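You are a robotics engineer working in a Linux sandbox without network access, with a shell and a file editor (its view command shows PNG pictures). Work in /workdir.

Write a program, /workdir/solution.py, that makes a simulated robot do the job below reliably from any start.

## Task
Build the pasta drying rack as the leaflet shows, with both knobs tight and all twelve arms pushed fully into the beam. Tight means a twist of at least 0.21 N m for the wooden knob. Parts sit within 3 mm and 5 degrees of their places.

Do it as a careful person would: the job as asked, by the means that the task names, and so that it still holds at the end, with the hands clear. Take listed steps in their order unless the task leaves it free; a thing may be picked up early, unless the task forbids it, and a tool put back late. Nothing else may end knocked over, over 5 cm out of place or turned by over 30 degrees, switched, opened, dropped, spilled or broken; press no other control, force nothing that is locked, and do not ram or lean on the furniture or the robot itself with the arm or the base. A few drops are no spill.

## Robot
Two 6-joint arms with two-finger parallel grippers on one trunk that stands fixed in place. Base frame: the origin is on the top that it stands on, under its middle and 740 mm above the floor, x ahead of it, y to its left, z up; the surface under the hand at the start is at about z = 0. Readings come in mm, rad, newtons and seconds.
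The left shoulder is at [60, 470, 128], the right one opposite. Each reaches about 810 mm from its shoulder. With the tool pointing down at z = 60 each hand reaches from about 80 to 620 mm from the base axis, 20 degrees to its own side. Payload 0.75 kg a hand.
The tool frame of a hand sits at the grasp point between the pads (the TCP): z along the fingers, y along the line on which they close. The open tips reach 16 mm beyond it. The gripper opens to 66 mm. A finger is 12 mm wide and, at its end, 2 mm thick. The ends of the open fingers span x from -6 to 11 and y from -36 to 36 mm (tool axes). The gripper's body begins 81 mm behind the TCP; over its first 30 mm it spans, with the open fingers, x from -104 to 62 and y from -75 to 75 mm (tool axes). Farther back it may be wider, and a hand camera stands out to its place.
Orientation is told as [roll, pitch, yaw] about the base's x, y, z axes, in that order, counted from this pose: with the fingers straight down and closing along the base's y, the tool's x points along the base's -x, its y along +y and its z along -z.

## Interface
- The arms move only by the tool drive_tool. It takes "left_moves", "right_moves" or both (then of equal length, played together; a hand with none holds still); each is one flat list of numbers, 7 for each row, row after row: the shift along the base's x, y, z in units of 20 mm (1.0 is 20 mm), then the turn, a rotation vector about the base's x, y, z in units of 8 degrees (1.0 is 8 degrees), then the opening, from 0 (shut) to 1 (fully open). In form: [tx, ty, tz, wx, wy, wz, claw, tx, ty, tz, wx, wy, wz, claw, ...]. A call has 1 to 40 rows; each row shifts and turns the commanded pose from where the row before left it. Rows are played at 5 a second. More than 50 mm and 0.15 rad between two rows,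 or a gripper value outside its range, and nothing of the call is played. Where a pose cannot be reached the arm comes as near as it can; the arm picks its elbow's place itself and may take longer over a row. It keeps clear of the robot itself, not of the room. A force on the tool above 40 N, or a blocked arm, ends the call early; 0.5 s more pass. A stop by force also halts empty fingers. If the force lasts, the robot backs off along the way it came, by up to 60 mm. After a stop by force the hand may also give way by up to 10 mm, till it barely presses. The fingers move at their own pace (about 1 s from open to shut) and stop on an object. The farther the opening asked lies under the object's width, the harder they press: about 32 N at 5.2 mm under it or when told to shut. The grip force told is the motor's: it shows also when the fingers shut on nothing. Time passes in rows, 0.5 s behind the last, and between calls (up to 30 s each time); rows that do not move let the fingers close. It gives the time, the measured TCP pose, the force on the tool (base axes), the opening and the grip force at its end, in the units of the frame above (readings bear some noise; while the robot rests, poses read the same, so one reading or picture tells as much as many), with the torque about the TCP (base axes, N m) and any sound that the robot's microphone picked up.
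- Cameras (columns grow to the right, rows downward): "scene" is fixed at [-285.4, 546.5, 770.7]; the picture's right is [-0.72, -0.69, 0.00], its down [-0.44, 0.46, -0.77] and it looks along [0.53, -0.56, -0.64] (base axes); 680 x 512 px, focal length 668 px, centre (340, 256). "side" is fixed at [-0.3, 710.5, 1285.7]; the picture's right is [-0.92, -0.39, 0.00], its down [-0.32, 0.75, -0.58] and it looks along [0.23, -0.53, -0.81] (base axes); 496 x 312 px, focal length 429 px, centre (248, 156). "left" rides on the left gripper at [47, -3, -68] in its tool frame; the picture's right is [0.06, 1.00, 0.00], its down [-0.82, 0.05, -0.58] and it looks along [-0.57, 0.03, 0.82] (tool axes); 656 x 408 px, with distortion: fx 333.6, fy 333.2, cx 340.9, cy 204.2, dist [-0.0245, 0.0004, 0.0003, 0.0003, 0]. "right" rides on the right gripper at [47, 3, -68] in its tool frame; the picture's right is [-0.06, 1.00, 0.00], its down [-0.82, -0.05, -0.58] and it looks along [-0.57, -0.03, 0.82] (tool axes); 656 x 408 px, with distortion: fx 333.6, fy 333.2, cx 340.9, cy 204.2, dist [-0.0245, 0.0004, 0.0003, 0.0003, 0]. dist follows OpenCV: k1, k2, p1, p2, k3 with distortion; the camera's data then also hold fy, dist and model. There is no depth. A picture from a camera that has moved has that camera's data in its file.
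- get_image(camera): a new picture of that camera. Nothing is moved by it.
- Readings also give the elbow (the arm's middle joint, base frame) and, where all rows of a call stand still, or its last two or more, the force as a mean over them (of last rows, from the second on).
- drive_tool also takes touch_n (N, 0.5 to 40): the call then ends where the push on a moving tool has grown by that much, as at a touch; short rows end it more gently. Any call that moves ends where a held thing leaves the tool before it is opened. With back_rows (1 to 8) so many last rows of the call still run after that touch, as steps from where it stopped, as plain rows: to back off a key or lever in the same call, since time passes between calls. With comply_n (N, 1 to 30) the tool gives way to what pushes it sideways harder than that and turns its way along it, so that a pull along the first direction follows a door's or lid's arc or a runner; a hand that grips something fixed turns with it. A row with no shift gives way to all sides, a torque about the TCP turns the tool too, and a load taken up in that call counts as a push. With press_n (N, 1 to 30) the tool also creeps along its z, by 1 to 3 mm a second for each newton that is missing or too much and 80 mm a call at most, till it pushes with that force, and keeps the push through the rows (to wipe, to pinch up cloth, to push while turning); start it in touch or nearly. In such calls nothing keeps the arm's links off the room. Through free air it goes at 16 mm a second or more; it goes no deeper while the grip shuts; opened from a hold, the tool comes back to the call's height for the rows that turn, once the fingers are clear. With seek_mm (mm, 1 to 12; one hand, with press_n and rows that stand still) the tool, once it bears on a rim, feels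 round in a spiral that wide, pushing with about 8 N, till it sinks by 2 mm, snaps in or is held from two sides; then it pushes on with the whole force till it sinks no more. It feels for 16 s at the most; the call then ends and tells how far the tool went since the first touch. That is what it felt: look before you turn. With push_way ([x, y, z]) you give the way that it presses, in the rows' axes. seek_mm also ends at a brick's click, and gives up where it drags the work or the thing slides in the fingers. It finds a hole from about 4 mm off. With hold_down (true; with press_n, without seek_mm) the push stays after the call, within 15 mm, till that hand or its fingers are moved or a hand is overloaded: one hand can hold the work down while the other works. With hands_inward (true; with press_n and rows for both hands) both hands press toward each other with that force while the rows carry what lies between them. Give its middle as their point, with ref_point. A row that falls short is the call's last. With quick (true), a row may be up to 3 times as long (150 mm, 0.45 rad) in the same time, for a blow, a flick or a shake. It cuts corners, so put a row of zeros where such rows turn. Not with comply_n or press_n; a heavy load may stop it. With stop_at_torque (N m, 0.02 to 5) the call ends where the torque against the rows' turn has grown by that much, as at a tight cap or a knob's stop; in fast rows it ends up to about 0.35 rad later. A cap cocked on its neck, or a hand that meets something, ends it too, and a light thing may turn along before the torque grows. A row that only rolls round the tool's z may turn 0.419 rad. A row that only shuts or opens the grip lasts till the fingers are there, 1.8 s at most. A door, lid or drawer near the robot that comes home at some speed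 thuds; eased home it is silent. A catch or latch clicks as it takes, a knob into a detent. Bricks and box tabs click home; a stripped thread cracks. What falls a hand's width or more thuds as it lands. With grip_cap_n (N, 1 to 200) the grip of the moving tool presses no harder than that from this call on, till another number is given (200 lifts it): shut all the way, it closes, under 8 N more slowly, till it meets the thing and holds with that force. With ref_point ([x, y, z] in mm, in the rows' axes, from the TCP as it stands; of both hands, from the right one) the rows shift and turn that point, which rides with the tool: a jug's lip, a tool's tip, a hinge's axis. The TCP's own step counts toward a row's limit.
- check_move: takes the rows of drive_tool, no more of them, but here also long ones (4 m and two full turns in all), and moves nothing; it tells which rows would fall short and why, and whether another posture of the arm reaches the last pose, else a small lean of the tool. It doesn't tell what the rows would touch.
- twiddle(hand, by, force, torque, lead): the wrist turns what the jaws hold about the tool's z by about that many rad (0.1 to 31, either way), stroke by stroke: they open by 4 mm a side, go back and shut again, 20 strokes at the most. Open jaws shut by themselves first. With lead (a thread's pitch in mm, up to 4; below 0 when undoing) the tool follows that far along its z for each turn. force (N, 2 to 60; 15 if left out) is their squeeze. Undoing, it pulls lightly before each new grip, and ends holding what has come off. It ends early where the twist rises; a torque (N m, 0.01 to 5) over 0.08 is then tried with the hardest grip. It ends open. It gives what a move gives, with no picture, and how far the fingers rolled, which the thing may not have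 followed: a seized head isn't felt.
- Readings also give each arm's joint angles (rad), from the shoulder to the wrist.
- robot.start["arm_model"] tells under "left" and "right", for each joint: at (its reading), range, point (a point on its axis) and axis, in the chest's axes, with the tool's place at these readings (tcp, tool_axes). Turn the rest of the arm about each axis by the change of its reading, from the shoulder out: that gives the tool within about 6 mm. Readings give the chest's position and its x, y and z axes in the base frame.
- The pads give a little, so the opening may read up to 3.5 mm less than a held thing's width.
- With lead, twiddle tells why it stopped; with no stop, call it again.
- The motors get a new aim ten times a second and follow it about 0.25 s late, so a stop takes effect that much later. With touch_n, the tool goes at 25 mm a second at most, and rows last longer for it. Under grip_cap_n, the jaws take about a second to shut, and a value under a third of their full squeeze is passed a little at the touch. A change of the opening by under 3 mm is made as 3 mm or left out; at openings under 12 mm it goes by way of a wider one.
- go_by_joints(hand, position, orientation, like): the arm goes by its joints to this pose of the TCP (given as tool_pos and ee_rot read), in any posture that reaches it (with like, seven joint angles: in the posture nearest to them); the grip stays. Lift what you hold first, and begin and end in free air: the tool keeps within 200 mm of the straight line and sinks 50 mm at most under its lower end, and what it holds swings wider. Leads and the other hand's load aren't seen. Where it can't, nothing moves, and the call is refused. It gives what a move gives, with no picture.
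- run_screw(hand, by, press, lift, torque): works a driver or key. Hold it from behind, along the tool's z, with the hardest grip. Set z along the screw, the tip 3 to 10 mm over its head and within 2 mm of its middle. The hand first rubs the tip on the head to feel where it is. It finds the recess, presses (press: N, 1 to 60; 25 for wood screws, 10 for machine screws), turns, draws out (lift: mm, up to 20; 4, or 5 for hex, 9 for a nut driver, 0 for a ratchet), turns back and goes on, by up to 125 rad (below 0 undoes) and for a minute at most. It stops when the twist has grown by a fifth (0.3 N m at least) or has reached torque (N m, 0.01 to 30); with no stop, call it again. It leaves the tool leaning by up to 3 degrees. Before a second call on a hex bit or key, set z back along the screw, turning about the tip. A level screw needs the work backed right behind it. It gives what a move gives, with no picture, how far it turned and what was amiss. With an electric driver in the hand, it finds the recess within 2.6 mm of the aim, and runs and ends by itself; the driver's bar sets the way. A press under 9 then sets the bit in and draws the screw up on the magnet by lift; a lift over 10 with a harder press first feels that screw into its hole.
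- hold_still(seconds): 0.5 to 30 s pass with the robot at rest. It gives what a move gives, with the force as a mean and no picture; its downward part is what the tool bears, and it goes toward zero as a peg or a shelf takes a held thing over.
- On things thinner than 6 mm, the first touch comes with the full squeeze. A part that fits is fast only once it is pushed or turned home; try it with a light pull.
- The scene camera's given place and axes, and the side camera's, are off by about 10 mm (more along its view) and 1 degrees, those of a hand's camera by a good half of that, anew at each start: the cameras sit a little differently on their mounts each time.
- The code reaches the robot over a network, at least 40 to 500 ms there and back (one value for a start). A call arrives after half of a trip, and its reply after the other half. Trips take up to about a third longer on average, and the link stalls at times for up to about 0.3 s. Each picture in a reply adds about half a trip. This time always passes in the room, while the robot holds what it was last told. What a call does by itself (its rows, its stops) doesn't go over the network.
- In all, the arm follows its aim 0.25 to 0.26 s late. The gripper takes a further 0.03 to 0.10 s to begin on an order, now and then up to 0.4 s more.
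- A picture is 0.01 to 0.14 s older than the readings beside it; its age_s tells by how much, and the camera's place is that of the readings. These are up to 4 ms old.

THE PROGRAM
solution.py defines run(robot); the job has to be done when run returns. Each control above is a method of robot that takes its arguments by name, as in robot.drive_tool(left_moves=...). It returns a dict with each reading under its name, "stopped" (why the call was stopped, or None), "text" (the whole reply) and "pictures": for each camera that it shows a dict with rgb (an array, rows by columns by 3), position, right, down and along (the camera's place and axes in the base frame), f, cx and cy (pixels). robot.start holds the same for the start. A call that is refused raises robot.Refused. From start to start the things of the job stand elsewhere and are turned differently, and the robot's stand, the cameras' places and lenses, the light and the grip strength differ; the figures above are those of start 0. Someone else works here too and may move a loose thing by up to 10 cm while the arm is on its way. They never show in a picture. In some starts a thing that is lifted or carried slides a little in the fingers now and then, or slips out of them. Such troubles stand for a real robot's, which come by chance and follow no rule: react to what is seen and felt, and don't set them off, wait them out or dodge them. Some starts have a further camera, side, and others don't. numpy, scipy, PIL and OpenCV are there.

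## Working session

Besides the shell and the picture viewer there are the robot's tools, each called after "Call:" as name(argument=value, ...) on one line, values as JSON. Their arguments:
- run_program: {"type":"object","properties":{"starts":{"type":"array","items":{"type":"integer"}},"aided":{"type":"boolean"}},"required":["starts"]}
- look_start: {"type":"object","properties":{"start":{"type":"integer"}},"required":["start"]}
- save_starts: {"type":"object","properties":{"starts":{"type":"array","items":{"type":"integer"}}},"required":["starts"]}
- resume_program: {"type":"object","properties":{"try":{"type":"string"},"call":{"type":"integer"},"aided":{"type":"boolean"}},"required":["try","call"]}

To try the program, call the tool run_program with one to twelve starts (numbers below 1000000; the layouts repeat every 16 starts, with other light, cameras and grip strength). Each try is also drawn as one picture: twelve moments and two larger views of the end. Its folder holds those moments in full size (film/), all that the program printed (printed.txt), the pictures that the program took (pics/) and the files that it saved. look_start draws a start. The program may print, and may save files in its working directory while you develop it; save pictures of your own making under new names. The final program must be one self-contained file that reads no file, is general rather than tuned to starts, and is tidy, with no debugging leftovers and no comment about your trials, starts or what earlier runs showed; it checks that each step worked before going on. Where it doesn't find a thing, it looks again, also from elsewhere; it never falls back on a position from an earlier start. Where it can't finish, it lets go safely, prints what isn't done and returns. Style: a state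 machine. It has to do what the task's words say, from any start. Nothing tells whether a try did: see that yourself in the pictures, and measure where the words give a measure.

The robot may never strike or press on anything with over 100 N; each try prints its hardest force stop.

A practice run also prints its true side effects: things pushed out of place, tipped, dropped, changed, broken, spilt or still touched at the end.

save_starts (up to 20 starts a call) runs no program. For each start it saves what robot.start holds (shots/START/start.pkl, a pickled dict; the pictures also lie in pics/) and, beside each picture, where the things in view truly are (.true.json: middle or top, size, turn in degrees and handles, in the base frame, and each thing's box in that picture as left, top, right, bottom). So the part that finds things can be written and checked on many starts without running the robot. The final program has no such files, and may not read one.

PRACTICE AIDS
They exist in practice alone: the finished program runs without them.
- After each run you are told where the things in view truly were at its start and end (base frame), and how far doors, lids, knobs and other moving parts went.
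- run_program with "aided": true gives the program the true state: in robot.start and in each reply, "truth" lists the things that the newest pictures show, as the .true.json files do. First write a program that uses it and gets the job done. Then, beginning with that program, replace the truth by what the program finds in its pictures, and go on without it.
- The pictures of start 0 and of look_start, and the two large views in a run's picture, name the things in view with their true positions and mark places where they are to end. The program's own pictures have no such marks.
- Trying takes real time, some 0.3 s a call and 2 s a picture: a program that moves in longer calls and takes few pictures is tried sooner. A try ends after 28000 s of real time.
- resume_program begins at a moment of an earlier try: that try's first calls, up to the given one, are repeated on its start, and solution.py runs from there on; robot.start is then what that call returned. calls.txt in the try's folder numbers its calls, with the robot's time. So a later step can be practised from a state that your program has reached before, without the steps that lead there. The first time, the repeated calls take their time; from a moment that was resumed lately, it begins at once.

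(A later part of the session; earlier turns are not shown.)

```bash
cd /workdir && ls && wc -l src/* && ls dev | head -100 && ls runs | tail -20
```

```text
dev
pics
runs
shots
solution.py
src
start0
tmp
   101 src/a_geometry.py
   146 src/b_shapes.py
   269 src/c_match.py
    53 src/d_arm.py
   124 src/e_belief.py
   175 src/f_hand.py
   182 src/g_room.py
   277 src/h_sight.py
     1 src/head.txt
   123 src/i_motion.py
   361 src/j_plan.py
   350 src/k_skills.py
   268 src/l_job.py
  2430 total
build.py
crop.py
dry.py
e1.py
e10.py
e11.py
e12.py
e13.py
e14.py
e15.py
e16.py
e17.py
e18.py
e19.py
e2.py
e20.py
e21.py
e22.py
e23.py
e24.py
e25.py
e3.py
e4.py
e5.py
e6.py
e7.py
e8.py
e9.py
edit.py
entry.py
g.sh
harness.py
kin.py
load.py
m.py
mont.py
notes.py
replay.py
t.py
t1.py
t10.py
t11.py
t12.py
t13.py
t14.py
t15.py
t16.py
t17.py
t18.py
t19.py
t2.py
t20.py
t21.py
t22.py
t23.py
t26.py
t27.py
t28.py
t29.py
t3.py
t30.py
t31.py
t32.py
t33.py
t34.py
t35.py
t36.py
t37.py
t38.py
t39.py
t4.py
t40.py
t41.py
t42.py
t5.py
t6.py
t7.py
t8.py
t9.py
up.py
util.py
ver.py
034_start14
035_start14
036_start14
037_start14
038_start16
038_start17
038_start18
038_start19
038_start20
038_start21
038_start22
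038_start23
038_start24
038_start25
038_start26
038_start27
039_start28
039_start29
039_start30
039_start31
```

```bash
cd /workdir && cat src/head.txt src/a_geometry.py src/b_shapes.py src/l_job.py
```

```text
"""Builds the pasta drying rack."""
import cv2
import numpy as np
from scipy.spatial.transform import Rotation


# ---------------------------------------------------------------- geometry

EX, EY, EZ = np.eye(3)
DEG = np.pi / 180
norm = np.linalg.norm


def rx(a):
    c, s = np.cos(a), np.sin(a)
    return np.array([[1, 0, 0], [0, c, -s], [0, s, c]])


def ry(a):
    c, s = np.cos(a), np.sin(a)
    return np.array([[c, 0, s], [0, 1, 0], [-s, 0, c]])


def rz(a):
    c, s = np.cos(a), np.sin(a)
    return np.array([[c, -s, 0], [s, c, 0], [0, 0, 1]])


def rvec(R):
    axis = 0.5 * np.array([R[2, 1] - R[1, 2], R[0, 2] - R[2, 0], R[1, 0] - R[0, 1]])
    s, c = np.sqrt(axis @ axis), 0.5 * (R[0, 0] + R[1, 1] + R[2, 2] - 1)
    if c < -0.99:
        return Rotation.from_matrix(R).as_rotvec()
    return axis if s < 1e-9 else axis * (np.arctan2(s, c) / s)


def rmat(v):
    return cv2.Rodrigues(np.array(v, float))[0]


def skew(v):
    return np.array([[0, -v[2], v[1]], [v[2], 0, -v[0]], [-v[1], v[0], 0]])


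def unit(v):
    return np.asarray(v, float) / max(norm(v), 1e-9)


def wrap(a, period=2 * np.pi):
    return (a + period / 2) % period - period / 2


def pose(R=None, p=(0, 0, 0)):
    T = np.eye(4)
    if R is not None:
        T[:3, :3] = R
    T[:3, 3] = p
    return T


def shift(x=0.0, y=0.0, z=0.0):
    return pose(None, (x, y, z))


def inv(T):
    return pose(T[:3, :3].T, -T[:3, :3].T @ T[:3, 3])


def apply(T, points):
    return np.asarray(points, float) @ T[:3, :3].T + T[:3, 3]


def step(xi):
    """The pose change that a six-vector (shift, rotation vector) stands for."""
    return pose(rmat(xi[3:]), xi[:3])


def between(A, B):
    """The six-vector, in the axes of pose A, that leads from A to B."""
    return np.concatenate([A[:3, :3].T @ (B[:3, 3] - A[:3, 3]), rvec(A[:3, :3].T @ B[:3, :3])])


def adjoint(T):
    """Carries small six-vectors from the axes of T to those that T is given in."""
    A = np.zeros((6, 6))
    A[:3, :3] = A[3:, 3:] = T[:3, :3]
    A[:3, 3:] = skew(T[:3, 3]) @ T[:3, :3]
    return A


def spread(mm, degrees):
    """A pose covariance from standard deviations."""
    return np.diag(np.concatenate([np.ones(3) * mm, np.ones(3) * degrees * DEG]) ** 2)


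def about(T, covariance):
    """A pose covariance given at T, in the axes that T is given in."""
    return adjoint(T) @ covariance @ adjoint(T).T


def heading(T):
    return np.arctan2(T[1, 0], T[0, 0])
from a_geometry import *  # dev


# ---------------------------------------------------------------- the parts' shapes

class Shape:
    """Edges to look for, and solids that hide things, in a part's own axes."""

    def __init__(self):
        self.lines = []   # from, to, the normals of the two faces, the way to the darker side
        self.rings = []   # centre, outward axis, radius, the slopes of the two faces, whether it rims a dark hole
        self.cones = []   # from, to, the radius at either
        self.rods = []    # from, to, radius
        self.boxes = []   # low corner, high corner

    def line(self, a, b, n1, n2, dark=(0, 0, 0)):
        self.lines.append(np.array([a, b, n1, n2, dark], float))

    def box(self, low, high):
        self.boxes.append(np.array([low, high], float))

    def prism(self, outline, half):
        """Edges of a counter-clockwise (x, z) outline drawn out along y."""
        points = [np.array([x, 0, z], float) for x, z in outline]
        sides = list(zip(points, points[1:] + points[:1]))
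        normals = [unit(np.cross(EY, b - a)) for a, b in sides]
        for i, (a, b) in enumerate(sides):
            self.line(a - half * EY, a + half * EY, normals[i], normals[i - 1])
            for s in (-1, 1):
                self.line(a + s * half * EY, b + s * half * EY, normals[i], s * EY)

    def block(self, x0, x1, half, z0, z1):
        self.prism([(x0, z0), (x1, z0), (x1, z1), (x0, z1)], half)
        self.box((x0, -half, z0), (x1, half, z1))

    def ring(self, centre, axis, radius, slopes=(0, 90), hole=False):
        self.rings.append((np.array(centre, float), np.array(axis, float), radius, np.multiply(slopes, DEG), hole))

    def rod(self, a, b, radius, bevel):
        a, b = np.array(a, float), np.array(b, float)
        self.rods.append((a, b, radius))
        self.cones.append((a, b, radius, radius))
        self.ring(a, unit(a - b), radius - bevel)
        self.ring(b, unit(b - a), radius - bevel)

    def balls(self):
        """Rows of x, y, z and radius that roughly fill the shape."""
        out = []
        for low, high in self.boxes:
            radius = min(high - low) / 2
            counts = np.ceil((high - low - 2 * radius) / (1.6 * radius) - 0.01).astype(int) + 1
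            grid = np.meshgrid(*[np.linspace(a + radius, b - radius, n) for a, b, n in zip(low, high, counts)])
            out += [(*p, 1.25 * radius) for p in np.reshape(grid, (3, -1)).T]
        for a, b, radius in self.rods:
            inset = min(radius, norm(b - a) / 2) * unit(b - a)
            out += [(*p, 1.2 * radius) for p in np.linspace(a + inset, b - inset, int(norm(b - a) / 14) + 1)]
        return np.array(out)


# Long parts lie along their own x. Outer sizes are those that show, a little inside the rounded edges.
SLOT_X, POST_X = 105.0, 46.0
ARM_XS = (-115.0, -69.0, -23.0, 23.0, 69.0, 115.0)
TENON, STUD = 22.0, 40.0


def base_shape():
    s = Shape()
    a, b, end, m = SLOT_X - 15.35, SLOT_X + 15.2, 134.2, 10.05
    s.prism([(-end, -14.3), (end, -14.3), (end, 15), (b, 15), (b, 0.4), (a, 0.4), (a, 15),
             (-a, 15), (-a, 0.4), (-b, 0.4), (-b, 15), (-end, 15)], 34.7)
    for x0, x1, top in ((-end, end, 0.4), (-a, a, 15), (b, end, 15), (-end, -b, 15)):
        s.box((x0, -34.7, -14.3), (x1, 34.7, top))
    for x in (-POST_X, POST_X):
        for out in (EX, EY, -EX, -EY):
            middle, along = np.array([x, 0, 15]) + m * out, np.cross(EZ, out)
            s.line(middle - m * along, middle + m * along, EZ, EZ, -out)
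    return s


def foot_shape():
    s = Shape()
    n, end, low, high = 35.4, 79.7, -14.3, 14.7
    s.prism([(-end, low), (-n, low), (-n, -0.6), (n, -0.6), (n, low), (end, low), (end, high), (-end, high)], 14.55)
    for x0, x1, bottom in ((-end, end, -0.6), (-end, -n, low), (n, end, low)):
        s.box((x0, -14.55, bottom), (x1, 14.55, high))
    return s


def post_shape():
    s = Shape()
    s.block(-99.7, 99.7, 14.7, -14.7, 14.7)
    s.block(-100 - TENON, -99.7, 9.85, -9.85, 9.85)
    s.rod((99.7, 0, 0), (99.7 + STUD, 0, 0), 3.8, 0.7)
    return s


def beam_shape():
    s = Shape()
    s.block(-134.7, 134.7, 19.45, -12.7, 12.4)
    for side in (-1, 1):
        for x in (-POST_X, POST_X):
            s.ring((x, 0, 12.9 * side), side * EZ, 4.35, hole=True)
        for x in ARM_XS:
            s.ring((x, 20.2 * side, 0), side * EY, 4.95, hole=True)
    return s


def knob_shape():
    s = Shape()
    s.rods.append((-11 * EZ, 11 * EZ, 14.0))
    s.cones += [(-11 * EZ, 9.5 * EZ, 14.0, 14.0), (11.5 * EZ, 16.8 * EZ, 13.2, 7.0)]
    s.ring(-11 * EZ, -EZ, 13.9)
    for z, radius, slopes in ((9.5, 14.0, (0, 22)), (11.5, 13.2, (22, 49)), (16.8, 7.0, (49, 90))):
        s.ring(z * EZ, EZ, radius, slopes)
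    return s


def arm_shape():
    s = Shape()
    s.rod((-75, 0, 0), (75, 0, 0), 4.9, 0.4)
    return s


def leaflet_shape():
    """The sheet, leaning back from its lower edge."""
    s = Shape()
    half, top = 210 * EY, np.array([148.5, 0, 257])
    front = unit(np.cross(top, EY))
    for a, b, dark in ((-half, half, -top), (half, half + top, EY), (-half, top - half, -EY), (top - half, top + half, top)):
        s.line(a + 2 * EZ, b + 2 * EZ, front, front, dark)
    return s


def finger_shape(gap):
    """The straight edges that the fingers show to their own camera, in tool axes."""
    s = Shape()
    for side in (-1, 1):
        for a, b, dark in (((8.78, 1.85, 15.4), (16.99, 20.39, -26.1), (0, -side, -1)),
                           ((0.0, -0.05, 15.85), (7.8, -0.05, 15.85), (0, side, 0)),
                           ((-1.36, -0.06, 15.4), (-19.12, 4.93, -33.1), (0, side, 0))):
            s.line(*[(x, side * (gap / 2 + y), z) for x, y, z in (a, b)], EX, EX, dark)
    return s


SHAPES = {'base': base_shape(), 'foot': foot_shape(), 'post': post_shape(), 'beam': beam_shape(),
          'knob': knob_shape(), 'arm': arm_shape(), 'leaflet': leaflet_shape()}
from k_skills import *  # dev


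# ---------------------------------------------------------------- the job

BIG = ('base', 'beam', 'post', 'foot')
SPOTS = ((170, -250, 0), (340, -530, 0), (600, -540, 0), (330, 0, 0), (380, 220, 0), (600, 220, 0), (130, 130, 0))
PATIENCE = 8   # troubles with one part before the job is given up


class Job(Skills):
    """The state machine. Each state is a method that gives the name of the next one."""

    def __init__(self, robot):
        super().__init__(robot)
        self.planner, self.seats, self.rng = Planner(self.room), seats(), np.random.default_rng(0)
        self.state, self.seat, self.plan, self.entry, self.inspected = 'survey', self.seats[0], None, None, False

    def run(self):
        while self.state is not None:
            note('checkpoint', self)  # dev
            note('STATE', self.state, self.seat.kind, self.seats.index(self.seat))  # dev
            try:
                self.state = getattr(self, self.state)()
            except Trouble as trouble:
                note('TROUBLE', trouble)  # dev
                self.seat.troubles.append(str(trouble))
                self.state = 'recover' if len(self.seat.troubles) < PATIENCE else 'finish'

    # -- helpers

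    def view(self, hand, point, distance, tumbled=False, **options):
        """Takes in all that shows round a point of the table. Between them, the SPOTS cover all of it."""
        if self.face(hand, np.array(point, float), distance, **options):
            sight = self.photograph(hand.name)
            sight.follow_fingers(hand)
            sight.follow_all(self.room.parts)
            sight.discover(COUNTS, tumbled)

    def loose(self, kind=None):
        return [part for part in self.room.parts if part.seat is None and part.kind != 'base' and kind in (None, part.kind)]

    def in_the_way(self, keep_free):
        solids = Solids(keep_free)
        return [part for part in self.loose() for balls in [part.balls(part.world)]
                if solids.distance(balls[:, :3], balls[:, 3]) < 10]

    def park(self, part):
        seat = next(seat for seat in self.seats if seat.kind == part.kind and not seat.part)
        self.plan = min(self.planner.aside(part, rest, seat) for rest in self.planner.rests(part))
        if not self.plan:
            self.room.forget(part)
            raise Trouble(f'no hand can take the {part.kind}')
        return 'set_aside'

    def free(self, hand):
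        """Empties a hand without dropping anything, and takes it off what it touches."""
        part = hand.load
        if part is not None:
            self.grip(hand, 0)
        if part is None:
            self.draw_back(hand)
        elif part.seat is not None:
            self.let_go(hand, part.seat)
        elif hand.gap > hand.width - 5:
            holder = self.room.all(self.seat.holder)[0].world
            entering = part.kind == 'arm' and norm(part.place - (holder @ self.seat.T)[:3, 3]) < 50
            self.glide(hand, shift(*(holder[:3, :3] @ self.seat.way * -25 if entering else 35 * EZ)) @ hand.tool.world, 0.2)
            self.lay_down(hand, hand.origin)
        else:
            self.room.forget(part)
            hand.load = None
            self.draw_back(hand)

    def find_rack(self, hand):
        """Makes sure of where the rack stands, however it may have been pushed."""
        base = self.room.base
        for _ in range(4):
            hand.opening = OPEN
            self.face(hand, base.place, 330, way=self.rng.normal((0, -0.6 * hand.side, -1), 0.2))
            sight = self.photograph(hand.name)
            if sight.follow(base, (base, flat(base.T, 8, 4))) or sight.follow(base, (base, flat(base.T, 40, 10))):
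                self.unsettle()
                sight.follow_all([part for part in self.room.parts if part is not base])
                return
        raise Trouble('the base of the rack is nowhere to be seen')

    def push_home(self):
        plan = self.planner.poking(self.seat)
        if not plan:
            raise Trouble(f'no hand can push the {self.seat.kind} home')
        if plan.hand is not self.seat.hand:
            self.rest(self.seat.hand)
        self.poke(plan, self.seat)

    # -- states

    def survey(self):
        room, pictures = self.room, self.robot.start['pictures']
        scene = Sight(room, 'scene', pictures['scene'])
        scene.find_leaflet()
        scene.discover(BIG)
        scene.find_walls()
        for hand in room.hands[::-1]:
            Sight(room, hand.name, pictures[hand.name]).follow_fingers(hand)
            hand.opening = 30
            self.view(hand, (330, -80 + 70 * hand.side, 0), 310)
            hand.opening = OPEN
            self.view(hand, (330, -60 + 100 * hand.side, 0), 280, unlike=hand.q)
            for spot in SPOTS:
                if hand.side * spot[1] > 0:
                    self.view(hand, spot, 350)
            self.rest(hand)
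        scene.find_walls()
        room.find_trays()
        room.hints[:0] = [(kind, [spot]) for kind in COUNTS for spot in SPOTS]
        note('FOUND', [len(room.all(k)) for k in COUNTS], room.back_wall, room.right_wall)  # dev
        return 'choose'

    def search(self):
        """Looks for a missing part at the next place that promises it."""
        _, marks = self.room.hints.pop()
        spot = np.mean(marks, 0)
        hand = self.room.hands[int(spot[1] < self.rng.uniform(-150, 50))]
        self.rest(self.room.other(hand))
        hand.opening = OPEN
        self.view(hand, spot, self.rng.uniform(260, 400), True, way=self.rng.normal(-EZ, 0.15), unlike=hand.q, marks=marks)
        return 'choose'

    def choose(self):
        """Decides what to do next for the first seat that isn't done."""
        room = self.room
        if all(seat.done for seat in self.seats):
            return 'finish' if self.inspected else 'inspect'
        self.seat = seat = next(seat for seat in self.seats if not seat.done)
        room.hints = [(kind, spot) for kind, spot in room.hints if room.missing(kind)]
        if room.hints:
            return 'search'
        if seat.part is not None:
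            return 'check'
        for kind in ('base', seat.kind):
            if room.missing(kind) and not self.loose(kind):
                room.hints += [(kind, [spot]) for spot in SPOTS]
                raise Trouble(f'a part is nowhere to be seen: {kind}')
        if seat.kind == 'foot':
            for part in self.in_the_way([(SHAPES['foot'], room.base.world @ seat.T)]):
                return self.park(part)
        if seat.kind == 'beam' and not self.planner.rack_is_handy():
            for part in self.in_the_way(each for T in self.planner.course('beam') for each in rack_at(T)):
                return self.park(part)
            return 'shift_rack'
        self.plan = min(self.planner.direct(part, seat) for part in self.loose(seat.kind))
        if not self.plan:
            return self.park(self.rng.choice(self.loose(seat.kind)))
        return 'fetch'

    def shift_rack(self):
        plan = self.planner.dragging(WORK_PLACE)
        if not plan:
            raise Trouble('no hand can move the rack')
        self.rest(self.room.other(plan.hand))
        self.drag(plan)
        return 'choose'

    def set_aside(self):
        self.take(self.plan)
        self.lay_down(self.plan.hand, self.plan.goal)
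        return 'choose'

    def fetch(self):
        self.take(self.plan)
        return 'insert'

    def insert(self):
        seat, plan = self.seat, self.plan
        entries = self.planner.entries(plan, seat)
        if not entries:
            raise Trouble(f'the {seat.kind} cannot be led in with this grasp')
        self.go(plan.hand, plan.hand.posture(entries[0].hover))
        self.call_helper(entries[0])
        if not plan.part.fit.proven(0.62):
            raise Trouble(f'the {seat.kind} does not lie in the fingers as it should')
        for attempt in range(4):
            self.entry = entries[attempt // 2 % len(entries)]
            self.entry.eyes = entries[0].eyes
            if self.enter(self.entry):
                seat.part, seat.hand, seat.grasp = plan.part, plan.hand, inv(seat.T) @ plan.goal @ plan.grasp
                seat.mends, plan.part.seat = 0, seat
                return 'fasten'
        raise Trouble(f'the {seat.kind} does not go in')

    def fasten(self):
        entry, seat, self.inspected = self.entry, self.seat, False
        if seat.kind == 'knob':
            self.bear(entry, (*entry.offset()[:2], -4), force=(0, 0, -2))
            self.screw(seat.hand, seat, FREE_RUN)
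        elif seat.kind in ('post', 'beam'):
            self.slide_home(entry)
        self.let_go(seat.hand, seat)
        if seat.kind == 'foot':
            self.push_home()
        return 'check'

    def check(self):
        seat, error, limit = self.seat, None, min(2.0 + 0.3 * self.seat.mends, 2.9)
        for error in self.readings(seat):
            if error < limit:
                break
        if error is None:
            self.room.forget(seat.part)
            seat.part, seat.tight = None, False
            raise Trouble(f'the {seat.kind} is not in its seat')
        if error > limit or (seat.kind == 'knob' and not seat.tight):
            return 'mend'
        seat.done = True
        self.expect(seat)
        if seat.kind == 'knob' and all(each.done for each in self.seats if each.kind == 'knob'):
            self.clamp()
        return 'choose'

    def mend(self):
        seat, self.inspected = self.seat, False
        seat.mends += 1
        if seat.mends % 4 == 0:
            raise Trouble(f'the {seat.kind} does not go home')
        self.rest(self.room.other(seat.hand))
        if seat.kind == 'knob':
            self.screw_on(seat.hand, seat)
        elif seat.kind == 'arm':
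            self.slide_on(seat.hand, seat)
        else:
            self.push_home()
        return 'check'

    def inspect(self):
        """Has every arm checked once more, since work on one may have shaken another."""
        for seat in self.seats:
            seat.done = seat.kind != 'arm'
        self.inspected = True
        return 'choose'

    def recover(self):
        hands = sorted(self.room.hands, key=lambda hand: hand.load is not None)
        for hand in hands:
            self.free(hand)
            self.rest(hand)
        if not self.room.missing('base'):
            self.find_rack(self.room.hands[1 - len(self.seat.troubles) // 2 % 2])
        return 'choose'

    def finish(self):
        """Leaves the hands empty and clear, and tells what isn't done."""
        for hand in sorted(self.room.hands, key=lambda hand: hand.load is not None) * 2:
            try:
                self.free(hand)
                self.rest(hand)
            except Trouble as trouble:
                print(f'The {hand.name} hand is not clear yet: {trouble}.')
        undone = [seat.kind for seat in self.seats if not seat.done]
        if undone:
            counts = ', '.join(f'{undone.count(kind)} x {kind}' for kind in dict.fromkeys(undone))
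            print(f'Given up, since {self.seat.troubles[-1]}. Not fitted: {counts}.')
        else:
            print('The rack is built.')


def run(robot):
    Job(robot).run()
```

```bash
cd /workdir && cat src/k_skills.py src/i_motion.py
```

```text
from j_plan import *  # dev


# ---------------------------------------------------------------- taking, laying down and fitting parts

PLAY = {'foot': spread(0.25, 0.2), 'post': spread(0.2, 0.6), 'beam': spread((2, 2, 0.3), 0.6), 'knob': spread(0.5, 1),
        'arm': spread(0.3, (0.3, 0.4, 1.8))}   # of a part in its seat, at the face that has entered
TIGHT = 0.21    # N m
STROKE = 2.7    # rad that the wrist turns to either side
FREE_RUN = 37   # rad that a knob surely turns before it meets the beam


class Skills(Body):
    """What the hands can do with a part."""

    misses = 0   # how often in a row a part was not where the fingers sought it

    def rest(self, hand):
        if travel(hand.q, hand.home) > 80:
            self.go(hand, hand.home)

    def look(self, hand, doubted=None):
        """Takes in all that the hand's camera shows. A held part may have slid, and the doubted one may have moved.

        Gives for each part whether it is there, or None where the picture can't tell."""
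        room, sight = self.room, self.photograph(hand.name)
        loads = [each.load for each in room.hands if each.load is not None]
        root = room.base if doubted is not None and doubted.seat else doubted
        near = [part for part in room.parts if part not in loads + [doubted] and norm(part.place - hand.camera.place) < 330]
        riding = [part for part in near if root is room.base and (part is root or part.parent is not None)]
        found = sight.follow_all([part for part in near if part not in riding])
        if doubted is not None:
            found[doubted] = sight.follow(doubted, (root, flat(root.world, 5, 3)))
        found.update(sight.follow_all(riding))
        for load in loads:
            found[load] = sight.follow(load, (load, turned(spread((5, 0.2, 3), (0.3, 5, 0.3)), load.T[:3, :3])))
        return found

    def confirm(self, hand, part):
        """Makes sure of a part before the fingers. Less proof will do for one that was just looked for anew."""
        needed = np.multiply((0.78, 0.4) if part.kind in ('arm', 'knob') else (0.66, 0.22), 0.85 ** self.misses)
        if not (self.look(hand, part)[part] and part.fit.proven(*needed)):
            self.lose(part, f'the {part.kind} is not where it was')

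    def lose(self, part, why):
        self.misses += 1
        if part.seat is None:
            self.room.forget(part)
        raise Trouble(why)

    def clasp(self, hand, part, grasp):
        """Closes the fingers on a part."""
        near = grasp @ shift(z=-30)
        hand.opening, hand.width = OPEN, 26 if part.kind == 'beam' and abs(grasp[2, 1]) > 0.7 else WIDTHS[part.kind]
        self.go(hand, hand.posture(part.world @ grasp @ shift(z=-STANDOFF)))
        self.confirm(hand, part)
        hand.opening = hand.width + 18
        self.glide(hand, part.world @ near)
        self.settle(hand, part.world @ near, 3.0)
        self.confirm(hand, part)
        self.glide(hand, part.world @ grasp @ shift(z=-2), 0.25)
        self.confirm(hand, part)
        if self.settle(hand, part.world @ grasp, 1.5) > 4:
            self.lose(part, f'something keeps the fingers from the {part.kind}')
        self.squeeze(hand, part)
        self.misses = 0

    def holds(self, hand):
        return -5 < hand.gap - hand.width < 3

    def squeeze(self, hand, part):
        self.grip(hand, 0)
        if not self.holds(hand):
            raise Trouble(f'the fingers did not close on the {part.kind}')

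    def draw_back(self, hand):
        """Takes the fingers off whatever they are near."""
        if self.room.obstacles(fixtures=False).distance(*hand.balls(hand.q[None], hand.gap)) < 12:
            self.grip(hand, min(hand.gap + 14, OPEN) if hand.opening == 0 else hand.opening)
            self.glide(hand, hand.tool.world @ shift(z=-45), 0.25)

    def hold(self, plan):
        """Closes the fingers on a part, which then rides with them."""
        hand, part = plan.hand, plan.part
        self.clasp(hand, part, plan.approach)
        off = between(plan.approach, inv(part.world) @ hand.tool.world) * [1, 0, 1, 0, 1, 0]
        T, hand.origin = inv(plan.grasp @ step(off)), part.world
        self.belief.reset(part, T, turned(spread((1, 0.3, 1), (0.5, 1, 0.5)), T[:3, :3]), hand.tool)
        hand.load = part

    def take(self, plan):
        self.rest(self.room.other(plan.hand))
        self.hold(plan)
        self.glide(plan.hand, shift(z=60) @ plan.hand.tool.world)

    def drag(self, plan):
        """Slides the rack over the table by one of its posts, till its base is at the plan's goal."""
        hand, post, base = plan.hand, plan.part, self.room.base
        self.clasp(hand, post, plan.grasp)
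        held = inv(base.world) @ hand.tool.world
        for _ in range(30):
            miss = between(base.world, plan.goal) * [1, 1, 0, 0, 0, 1]
            length = np.hypot(norm(miss[:2]), 110 * miss[5])
            note('  drag', six(miss), six(between(base.world @ held, hand.tool.world)))  # dev
            if length < 7:
                break
            hand.course = hand.q
            self.press(hand, base.world @ step(miss * min(1, 20 / length)) @ held, 3 * base.world[:3, :3] @ miss[:3] / length,
                       speed=0.25)
            moved = between(base.world @ shift(*held[:3, 3]), hand.tool.world @ pose(held[:3, :3].T)) * [1, 1, 0, 0, 0, 1]
            base.T = base.T @ shift(*held[:3, 3]) @ step(moved) @ shift(*-held[:3, 3])
            self.belief.loosen(base, flat(base.T, 2, 2))
            self.look(hand, base)
        self.ease(hand)
        self.grip(hand, OPEN)
        self.glide(hand, hand.tool.world @ shift(z=-STANDOFF))
        self.belief.loosen(base, flat(base.T, 2, 2))
        self.look(hand, base)

    def lay_down(self, hand, spot):
        part = hand.load
        self.go(hand, hand.posture(shift(z=55) @ spot @ inv(part.T)))
        self.look(hand)
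        self.glide(hand, shift(z=10) @ spot @ inv(part.T))
        self.settle(hand, shift(z=1) @ spot @ inv(part.T), 2.0, tries=3)
        self.grip(hand, hand.width + 18)
        off = between(shift(*spot[:3, 3]), part.world @ pose(spot[:3, :3].T)) * [1, 1, 0, 0, 0, 1]
        T = shift(*spot[:3, 3]) @ step(off) @ pose(spot[:3, :3])
        self.belief.reset(part, T, flat(T, 2, 1.5) + FIT_NOISE)
        hand.load = None
        self.glide(hand, hand.tool.world @ shift(z=-STANDOFF))
        self.look(hand, part)

    def unsettle(self):
        """The rack has been touched: it may have slid a little, and what stands on its base may have swayed."""
        base = self.room.base
        self.belief.loosen(base, flat(base.T, 0.7, 0.3))
        wobbly = [post for post in self.room.all('post') if post.parent is base]
        for post in wobbly:
            self.belief.loosen(post, about(shift(-100), spread(0.05, 0.5)))
        for beam in self.room.all('beam'):
            if beam.parent is base:
                self.belief.loosen(beam, spread((1.5, 1.5, 0.1), (0.3, 0.1, 0.8)) if wobbly
                                   else about(shift(z=-BEAM_Z), spread((0.4, 0.3, 0.6), (0.9, 0.15, 0.6))))
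            for arm in self.room.all('arm'):
                if arm.parent is beam:
                    self.belief.loosen(arm, about(shift(-66), spread((0.2, 0.01, 0.01), (0.01, 0.05, 0.7))))

    def clamp(self):
        """With both knobs tight, the posts and the beam sway as one."""
        beam, = self.room.all('beam')
        for post in self.room.all('post'):
            self.belief.reset(post, inv(beam.seat.T) @ post.seat.T, about(shift(100), spread((0.1, 0.4, 0.4), (1.5, 0.2, 0.2))), beam)

    def watch(self, entry):
        """Makes sure that the load is still held and that the rack is where it was."""
        views = [self.look(hand, entry.holder) for hand in entry.eyes[::-1]]
        note('  seen', six(entry.offset()))  # dev
        for part in (entry.part, entry.holder):
            seen = [view.get(part) for view in views]
            if False in seen and True not in seen:
                raise Trouble(f'the {part.kind} is not where it should be')
        if not self.holds(entry.hand):
            raise Trouble(f'the {entry.part.kind} has slipped from the fingers')

    def bear(self, entry, place, tilt=(0, 0, 0), force=(0, 0, 0), speed=0.12):
        self.press(entry.hand, entry.tool(place, tilt), entry.push(force), entry.point, speed)
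        note('  bear', np.round(place, 1), tilt, force, six(entry.offset()))  # dev

    def face_sidelong(self, hand, point, distance, swerve=0.0, **options):
        way = rz(swerve) @ unit((point - hand.stand.place) * [1, 1, 0]) - 0.5 * EZ
        hand.opening = OPEN
        return self.face(hand, point, distance, way=way, **options)

    def call_helper(self, entry):
        """Brings the other hand to where it sees a seat from the side."""
        hand, helper = entry.hand, self.room.other(entry.hand)
        postures = [hand.posture(entry.tool(*each[:2])) for each in entry.steps]
        point, distance = (entry.mouth[:3, 3] + 20 * EZ, 230) if entry.part.kind == 'arm' else (entry.mouth[:3, 3], 160)
        if self.face_sidelong(helper, point, distance, beside=postures):
            entry.eyes.append(helper)
        self.watch(entry)

    def enter(self, entry):
        """Leads the held part into the mouth of its seat. Backs out and gives False if it doesn't go in."""
        hand, (place, tilt, _) = entry.hand, entry.steps[0]
        self.glide(hand, entry.tool(place, tilt), 0.3)
        self.watch(entry)
        self.settle(hand, entry.tool(place, tilt), 1.5, entry.point, tries=2)
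        entry.untouched = entry.mouth
        for each in entry.steps[1:]:
            self.bear(entry, *each)
            if abs(each[1][1]) < 1 and entry.offset()[2] < -4.5:
                break
        self.unsettle()
        self.watch(entry)
        offset = entry.offset()
        note('ENTER', entry.part.kind, six(offset))  # dev
        entered = offset[2] < -1.5 and norm(offset[:2]) < 2.5 - offset[2] and norm(offset[3:5]) < 4 * DEG
        if entered and (entry.part.kind != 'arm' or self.slide_in(entry)):
            return True
        self.bear(entry, (*entry.offset()[:2], place[2] + 3 + entry.yielded), speed=0.12)
        self.unsettle()
        self.watch(entry)
        return False

    def slide_home(self, entry):
        """Pushes the held part on to the bottom of its seat, harder where it sticks."""
        force, offset = 1.0, entry.offset()
        while force <= 5:
            self.bear(entry, (*offset[:2], max(offset[2] - 4, -entry.depth - 1)), force=(0, 0, -force), speed=0.15)
            before, offset = offset, entry.offset()
            if offset[2] < -entry.depth - 4 or norm(offset[:2]) > 5:
                break
            if before[2] - offset[2] < 1.5:
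                force += 4
        note('SHORT', entry.offset()[2] + entry.depth)  # dev

    def slide_in(self, entry):
        """Slides a held arm on to the bottom of its hole, and gives whether it is deep enough to be let go.

        Where it binds the rack gives way, and then it is jiggled."""
        depth, bound = -entry.offset()[2], False
        for _ in range(10):
            z = max(entry.yielded - 3, 0) - np.clip(entry.depth + 2, depth + 2, depth + 5)
            way = [(-1.5, 0, z), (0, 1.5, z), (1, 0, z), (0, -1.5, z)] * int(bound) + [(-0.3, 0, z)]
            self.move(entry.hand, [entry.hand.posture(entry.tool(place)) for place in way], 0.12, entry.push(-EZ), entry.point)
            self.unsettle()
            self.watch(entry)
            gain, depth = -entry.offset()[2] - depth, -entry.offset()[2]
            note('  slide', bound, 'yielded %.1f depth %.1f' % (-between(entry.untouched, entry.mouth)[2], depth))  # dev
            if not 1 < depth < entry.depth + 8:
                return False
            if gain < 1 and depth > entry.depth - (4 if bound else 2):
                break
            bound = gain < 2.5
        return depth > entry.depth / 2

    def screw(self, hand, seat, free):
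        """Turns a gripped knob down its stud, stroke by stroke, till it is tight. It runs free for `free` rad."""
        borne = []
        for _ in range(14):
            self.ease(hand, force=-3 * EZ)
            quick = min(free, STROKE - hand.q[5])
            if quick > 0:
                self.roll(hand, quick)
                free -= quick
            borne.append(self.tighten(hand))
            note('TWIST', np.array(borne))  # dev
            if max(borne) > TIGHT * (1.3 if np.sum(np.array(borne) > 0.8 * TIGHT) < 3 else 1.03):
                seat.tight = True
                return
            self.ease(hand, force=-EZ)
            self.grip(hand, WIDTHS['knob'] + 16)
            self.belief.reset(seat.part, seat.T @ shift(z=free / 5), spread((0.7, 0.7, 3), 1), self.room.all('beam')[0])
            hand.load = None
            self.roll(hand, -STROKE - hand.q[5])
            self.regrip(hand, seat)
        raise Trouble('the knob does not get tight')

    def regrip(self, hand, seat):
        beam, = self.room.all('beam')
        self.unsettle()
        self.look(hand, beam)
        self.settle(hand, pose(frame(-EZ, hand.tool.world[:3, 1]), apply(beam.world @ seat.T, 9 * EZ)), 1.2, tries=3)
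        self.squeeze(hand, seat.part)

    def screw_on(self, hand, seat):
        """Takes up a knob that is only part way down its stud, and tightens it."""
        posture = hand.posture(pose(ry(np.pi), seat.part.place + 36 * EZ))
        posture[5], hand.width, hand.opening = -STROKE, WIDTHS['knob'], WIDTHS['knob'] + 16
        self.go(hand, posture)
        self.regrip(hand, seat)
        self.screw(hand, seat, 0)
        self.let_go(hand, seat)

    def tighten(self, hand):
        """Ends a stroke in small steps, till the knob is well tight or the fingers slip. Gives the greatest twist."""
        most, twist, tries = 0.0, 0.0, 14
        while hand.q[5] < STROKE - 0.1 and most < 1.35 * TIGHT and twist > most - 0.12 and tries:
            snug = twist > 0.55 * TIGHT
            self.roll(hand, 0.035 if snug else 0.22, 0.02 if snug else 0.12)
            twist, tries = hand.twist, tries - snug
            most = max(most, twist)
            note('  twist %.2f %.2f' % (hand.twist, hand.torque[2]))  # dev
        return most

    def let_go(self, hand, seat):
        """Leaves a part to its holder and draws the hand back."""
        self.ease(hand)
        self.grip(hand, WIDTHS[seat.kind] + 14)
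        self.expect(seat)
        hand.load = None
        self.glide(hand, hand.tool.world @ shift(z=-24 if seat.kind == 'knob' else -40))

    def expect(self, seat, short=0.0, doubt=0.0):
        """Takes a part to be about so many mm short of the bottom of its seat."""
        way = np.concatenate([seat.T[:3, :3].T @ seat.way, np.zeros(3)])
        covariance = PLAY[seat.kind] + doubt ** 2 * (np.outer(way, way) + spread(0.1, 0.05 if seat.kind == 'arm' else 0.4))
        self.belief.reset(seat.part, shift(*-short * seat.way) @ seat.rest, about(seat.face, covariance),
                          self.room.all(seat.holder)[0])

    def readings(self, seat):
        """By how many mm a part is short of its seat or askew in it, from each of a few views that show it."""
        part, holder, way = seat.part, self.room.all(seat.holder)[0], seat.T[:3, :3].T @ seat.way
        for turn, swerve in enumerate((0, 0.5, -0.5, 0.2)):
            self.expect(seat, turn // 2 * 0.4 * seat.depth, 4)
            if seat.kind == 'arm':
                hand = seat.hand
                self.rest(self.room.other(hand))
                hand.opening = OPEN
                self.face(hand, apply(part.world, 20 * EX), 190, way=ry(swerve) @ -EZ, marks=apply(part.world, [85 * EX, -75 * EX]))
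            else:
                hand = seat.hand if turn % 2 else self.room.other(seat.hand)
                if turn:
                    self.rest(self.room.other(hand))
                self.face_sidelong(hand, (part.world @ seat.face)[:3, 3] + 15 * EZ, 160, swerve)
            self.unsettle()
            seen = self.look(hand, holder).get(part)
            off = between(seat.rest @ seat.face, part.T @ seat.face)
            doubt = np.sqrt(way @ self.belief.predict(holder, part)[1][:3, :3] @ way)
            note('CHECK', part.kind, seen, six(off), 'short %.1f +- %.1f' % (-off[:3] @ way, doubt), seen and 'p%.2f e%.2f' % (part.fit.proof, min(part.fit.ends, default=9)))  # dev
            if seen and part.fit.proven(0.6):
                sure = doubt < 1.2 and (seat.kind != 'arm' or part.fit.proven(0.7, 0.5))
                yield max(-off[:3] @ way, 40 * norm(np.cross(way, off[3:]))) if sure else seat.depth

    def poke(self, plan, seat):
        """Pushes a part down to the bottom of its seat."""
        hand, holder, clear = plan.hand, self.room.all(seat.holder)[0], 22 + STUD * (seat.kind == 'post')

        def tool(above):
            return shift(z=above) @ holder.world @ seat.T @ plan.grasp

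        self.go(hand, hand.posture(tool(clear + 20)))
        self.look(hand, holder)
        self.grip(hand, 14)
        self.settle(hand, tool(clear), 1.5, tries=3)
        self.press(hand, tool(0), -12 * EZ, FINGERTIPS, 0.08)
        self.press(hand, tool(22), speed=0.2)
        self.glide(hand, tool(clear + 20))

    def slide_on(self, hand, seat):
        """Takes hold of an arm that is only part way in its hole, and slides it home."""
        plan = Plan(hand, seat.part, seat.grasp, seat.T, 0)
        self.hold(plan)
        entry = Entry(self.room, plan, seat, *ENTRIES['arm'][2])
        self.call_helper(entry)
        entry.untouched = entry.mouth
        self.slide_in(entry)
        self.let_go(hand, seat)
from h_sight import *  # dev


# ---------------------------------------------------------------- moving and looking

BEST_RAY = unit([0, -0.2, 1])   # where in its picture a hand camera sees past the fingers best


def frame(z, y):
    """The orientation with this z axis and a y axis near the given one."""
    z = unit(z)
    x = unit(np.cross(y, z))
    return np.array([x, np.cross(z, x), z]).T


class Body:
    """The robot's controls, kept in step with what is known of the room."""

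    def __init__(self, robot):
        self.robot, self.room = robot, Room(robot.start)
        self.belief = self.room.belief

    def call(self, control, **arguments):
        try:
            reply = getattr(self.robot, control)(**arguments)
        except self.robot.Refused as refusal:
            raise Trouble(f'{control} was refused: {refusal}')
        for hand in self.room.hands:
            hand.read(reply)
        return reply

    def drive(self, rows):
        """Plays the rows of one hand, or equally many of both."""
        for first in range(0, max(map(len, rows.values())), 40):
            reply = self.call('drive_tool', **{f'{hand.name}_moves': sum(rows[hand][first:first + 40], []) for hand in rows})
            if reply['stopped'] or 'out of reach' in reply['text']:
                for hand in rows:
                    hand.forget_aim()
                raise Trouble(reply['stopped'] or 'a move fell short')

    def steer(self, aims, speed):
        """Leads one hand, or both in step, through their aims."""
        least = max(len(hand.rows(aims[hand], speed, 3)) for hand in aims) if len(aims) > 1 else 0
        self.drive({hand: hand.rows(aims[hand], speed, least) for hand in aims})

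    def move(self, hand, path, speed=1.0, force=None, point=(0, 0, 0)):
        before = hand.q
        self.steer({hand: hand.aims(path, force, point)}, speed)
        if force is None:
            note('  residual', hand.name, (hand.aim - hand.q - sag(hand.q) - hand.way * play(hand.q)) / DEG, hand.way, hand.q)  # dev
            hand.learn_aim(before)

    def ease(self, *hands, force=(0, 0, 0)):
        self.steer({hand: hand.easing(force) for hand in hands}, 0.25)

    def go(self, hand, goal):
        """Takes the arm to a posture, round all obstacles."""
        self.move(hand, self.room.route(hand, goal))

    def glide(self, hand, T, speed=0.4):
        """Takes the tool straight to a pose."""
        path = hand.line(hand.tool.world, T)
        if np.abs(np.diff(np.vstack([hand.q, path]), axis=0)).max() > 1:
            raise Trouble(f'the {hand.name} wrist cannot follow')
        self.move(hand, path[1:], speed)

    def press(self, hand, T, force=(0, 0, 0), point=(0, 0, 0), speed=0.12):
        """Steers the tool to a pose while it may be in touch with something, to bear on that with the force."""
        self.move(hand, hand.line(hand.pose_at(hand.course), T)[1:], speed, force, point)

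    def settle(self, hand, T, tolerance=1.0, point=(0, 0, 0), tries=5):
        """Corrects the tool's pose till a point that rides with it is within the tolerance. Gives what is left."""
        for left in range(tries, -1, -1):
            miss = between(hand.tool.world @ shift(*point), T @ shift(*point))
            error = max(norm(miss[:3]), 60 * norm(miss[3:]))
            note('settle', hand, miss, T)  # dev
            if error < tolerance or not left:
                return error
            self.move(hand, [hand.posture(T)], 0.3)

    def roll(self, hand, angle, pace=0.4):
        """Turns the wrist alone."""
        count = int(abs(angle) / pace) + 1
        turn = fk(hand.aim)[:3, 2] * angle / count
        hand.aim, hand.course = (q + angle * np.eye(6)[5] for q in (hand.aim, hand.course))
        self.drive({hand: [hand.row(turn=turn)] * count})

    def grip(self, hand, opening):
        hand.opening = opening
        self.drive({hand: [hand.row()]})

    def photograph(self, name):
        return Sight(self.room, name, self.robot.get_image(camera=name)['pictures'][name])

    def face(self, hand, point, distance, **options):
        """Points the hand's camera at a point, if it can."""
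        posture = self.vantage(hand, point, distance, **options)
        if posture is not None:
            self.go(hand, posture)
        return posture is not None

    def vantage(self, hand, point, distance, way=-EZ, unlike=None, beside=(), marks=()):
        """A free posture from which the hand's camera sees the point and the marks, looking about along `way`.

        The wrist is turned `unlike` it is in that posture, and the other arm has room for the postures `beside`."""
        rng = np.random.default_rng(1)
        ways = np.array([unit(way + rng.normal(0, scatter, 3)) for scatter in np.linspace(0, 0.6, 900)])
        ranges = distance * (1 + 0.7 * rng.uniform(size=len(ways)) ** 3)
        mount = inv(hand.camera.T @ pose(frame(BEST_RAY, EY)))
        q = hand.posture(np.array([pose(frame(d, rng.normal(size=3)), point - r * d) for d, r in zip(ways, ranges)]) @ mount)
        able = leeway(q) > 0.05
        q, ways, ranges = q[able], ways[able], ranges[able]
        cost = travel(q, hand.q) / 2500 + 1.5 * norm(ways - unit(way), axis=1) ** 2 + ranges / distance
        if unlike is not None:
            cost += np.maximum(0, 1.2 - np.abs(q - unlike)[:, 5])
        cameras = hand.pose_at(q) @ hand.camera.T
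        for mark in marks:
            x, y, z = np.einsum('nij,ni->jn', cameras[:, :3, :3], mark - cameras[:, :3, 3])
            cost += 0.8 * ((np.abs(y) > 0.54 * z) | (np.abs(x) > 0.28 * z) & (y > -0.28 * z))   # cut off, or behind a finger
        solids = self.room.obstacles([hand.load]).arm(self.room.other(hand), beside)
        cost += 1.5 * (solids.distance(point - np.linspace(40, ranges, 30).T[..., None] * ways[:, None], 8.0) < 0)
        good = solids.distance(*hand.balls(q, OPEN)) > MARGIN + 10
        return q[good][np.argmin(cost[good])] if good.any() else None
```

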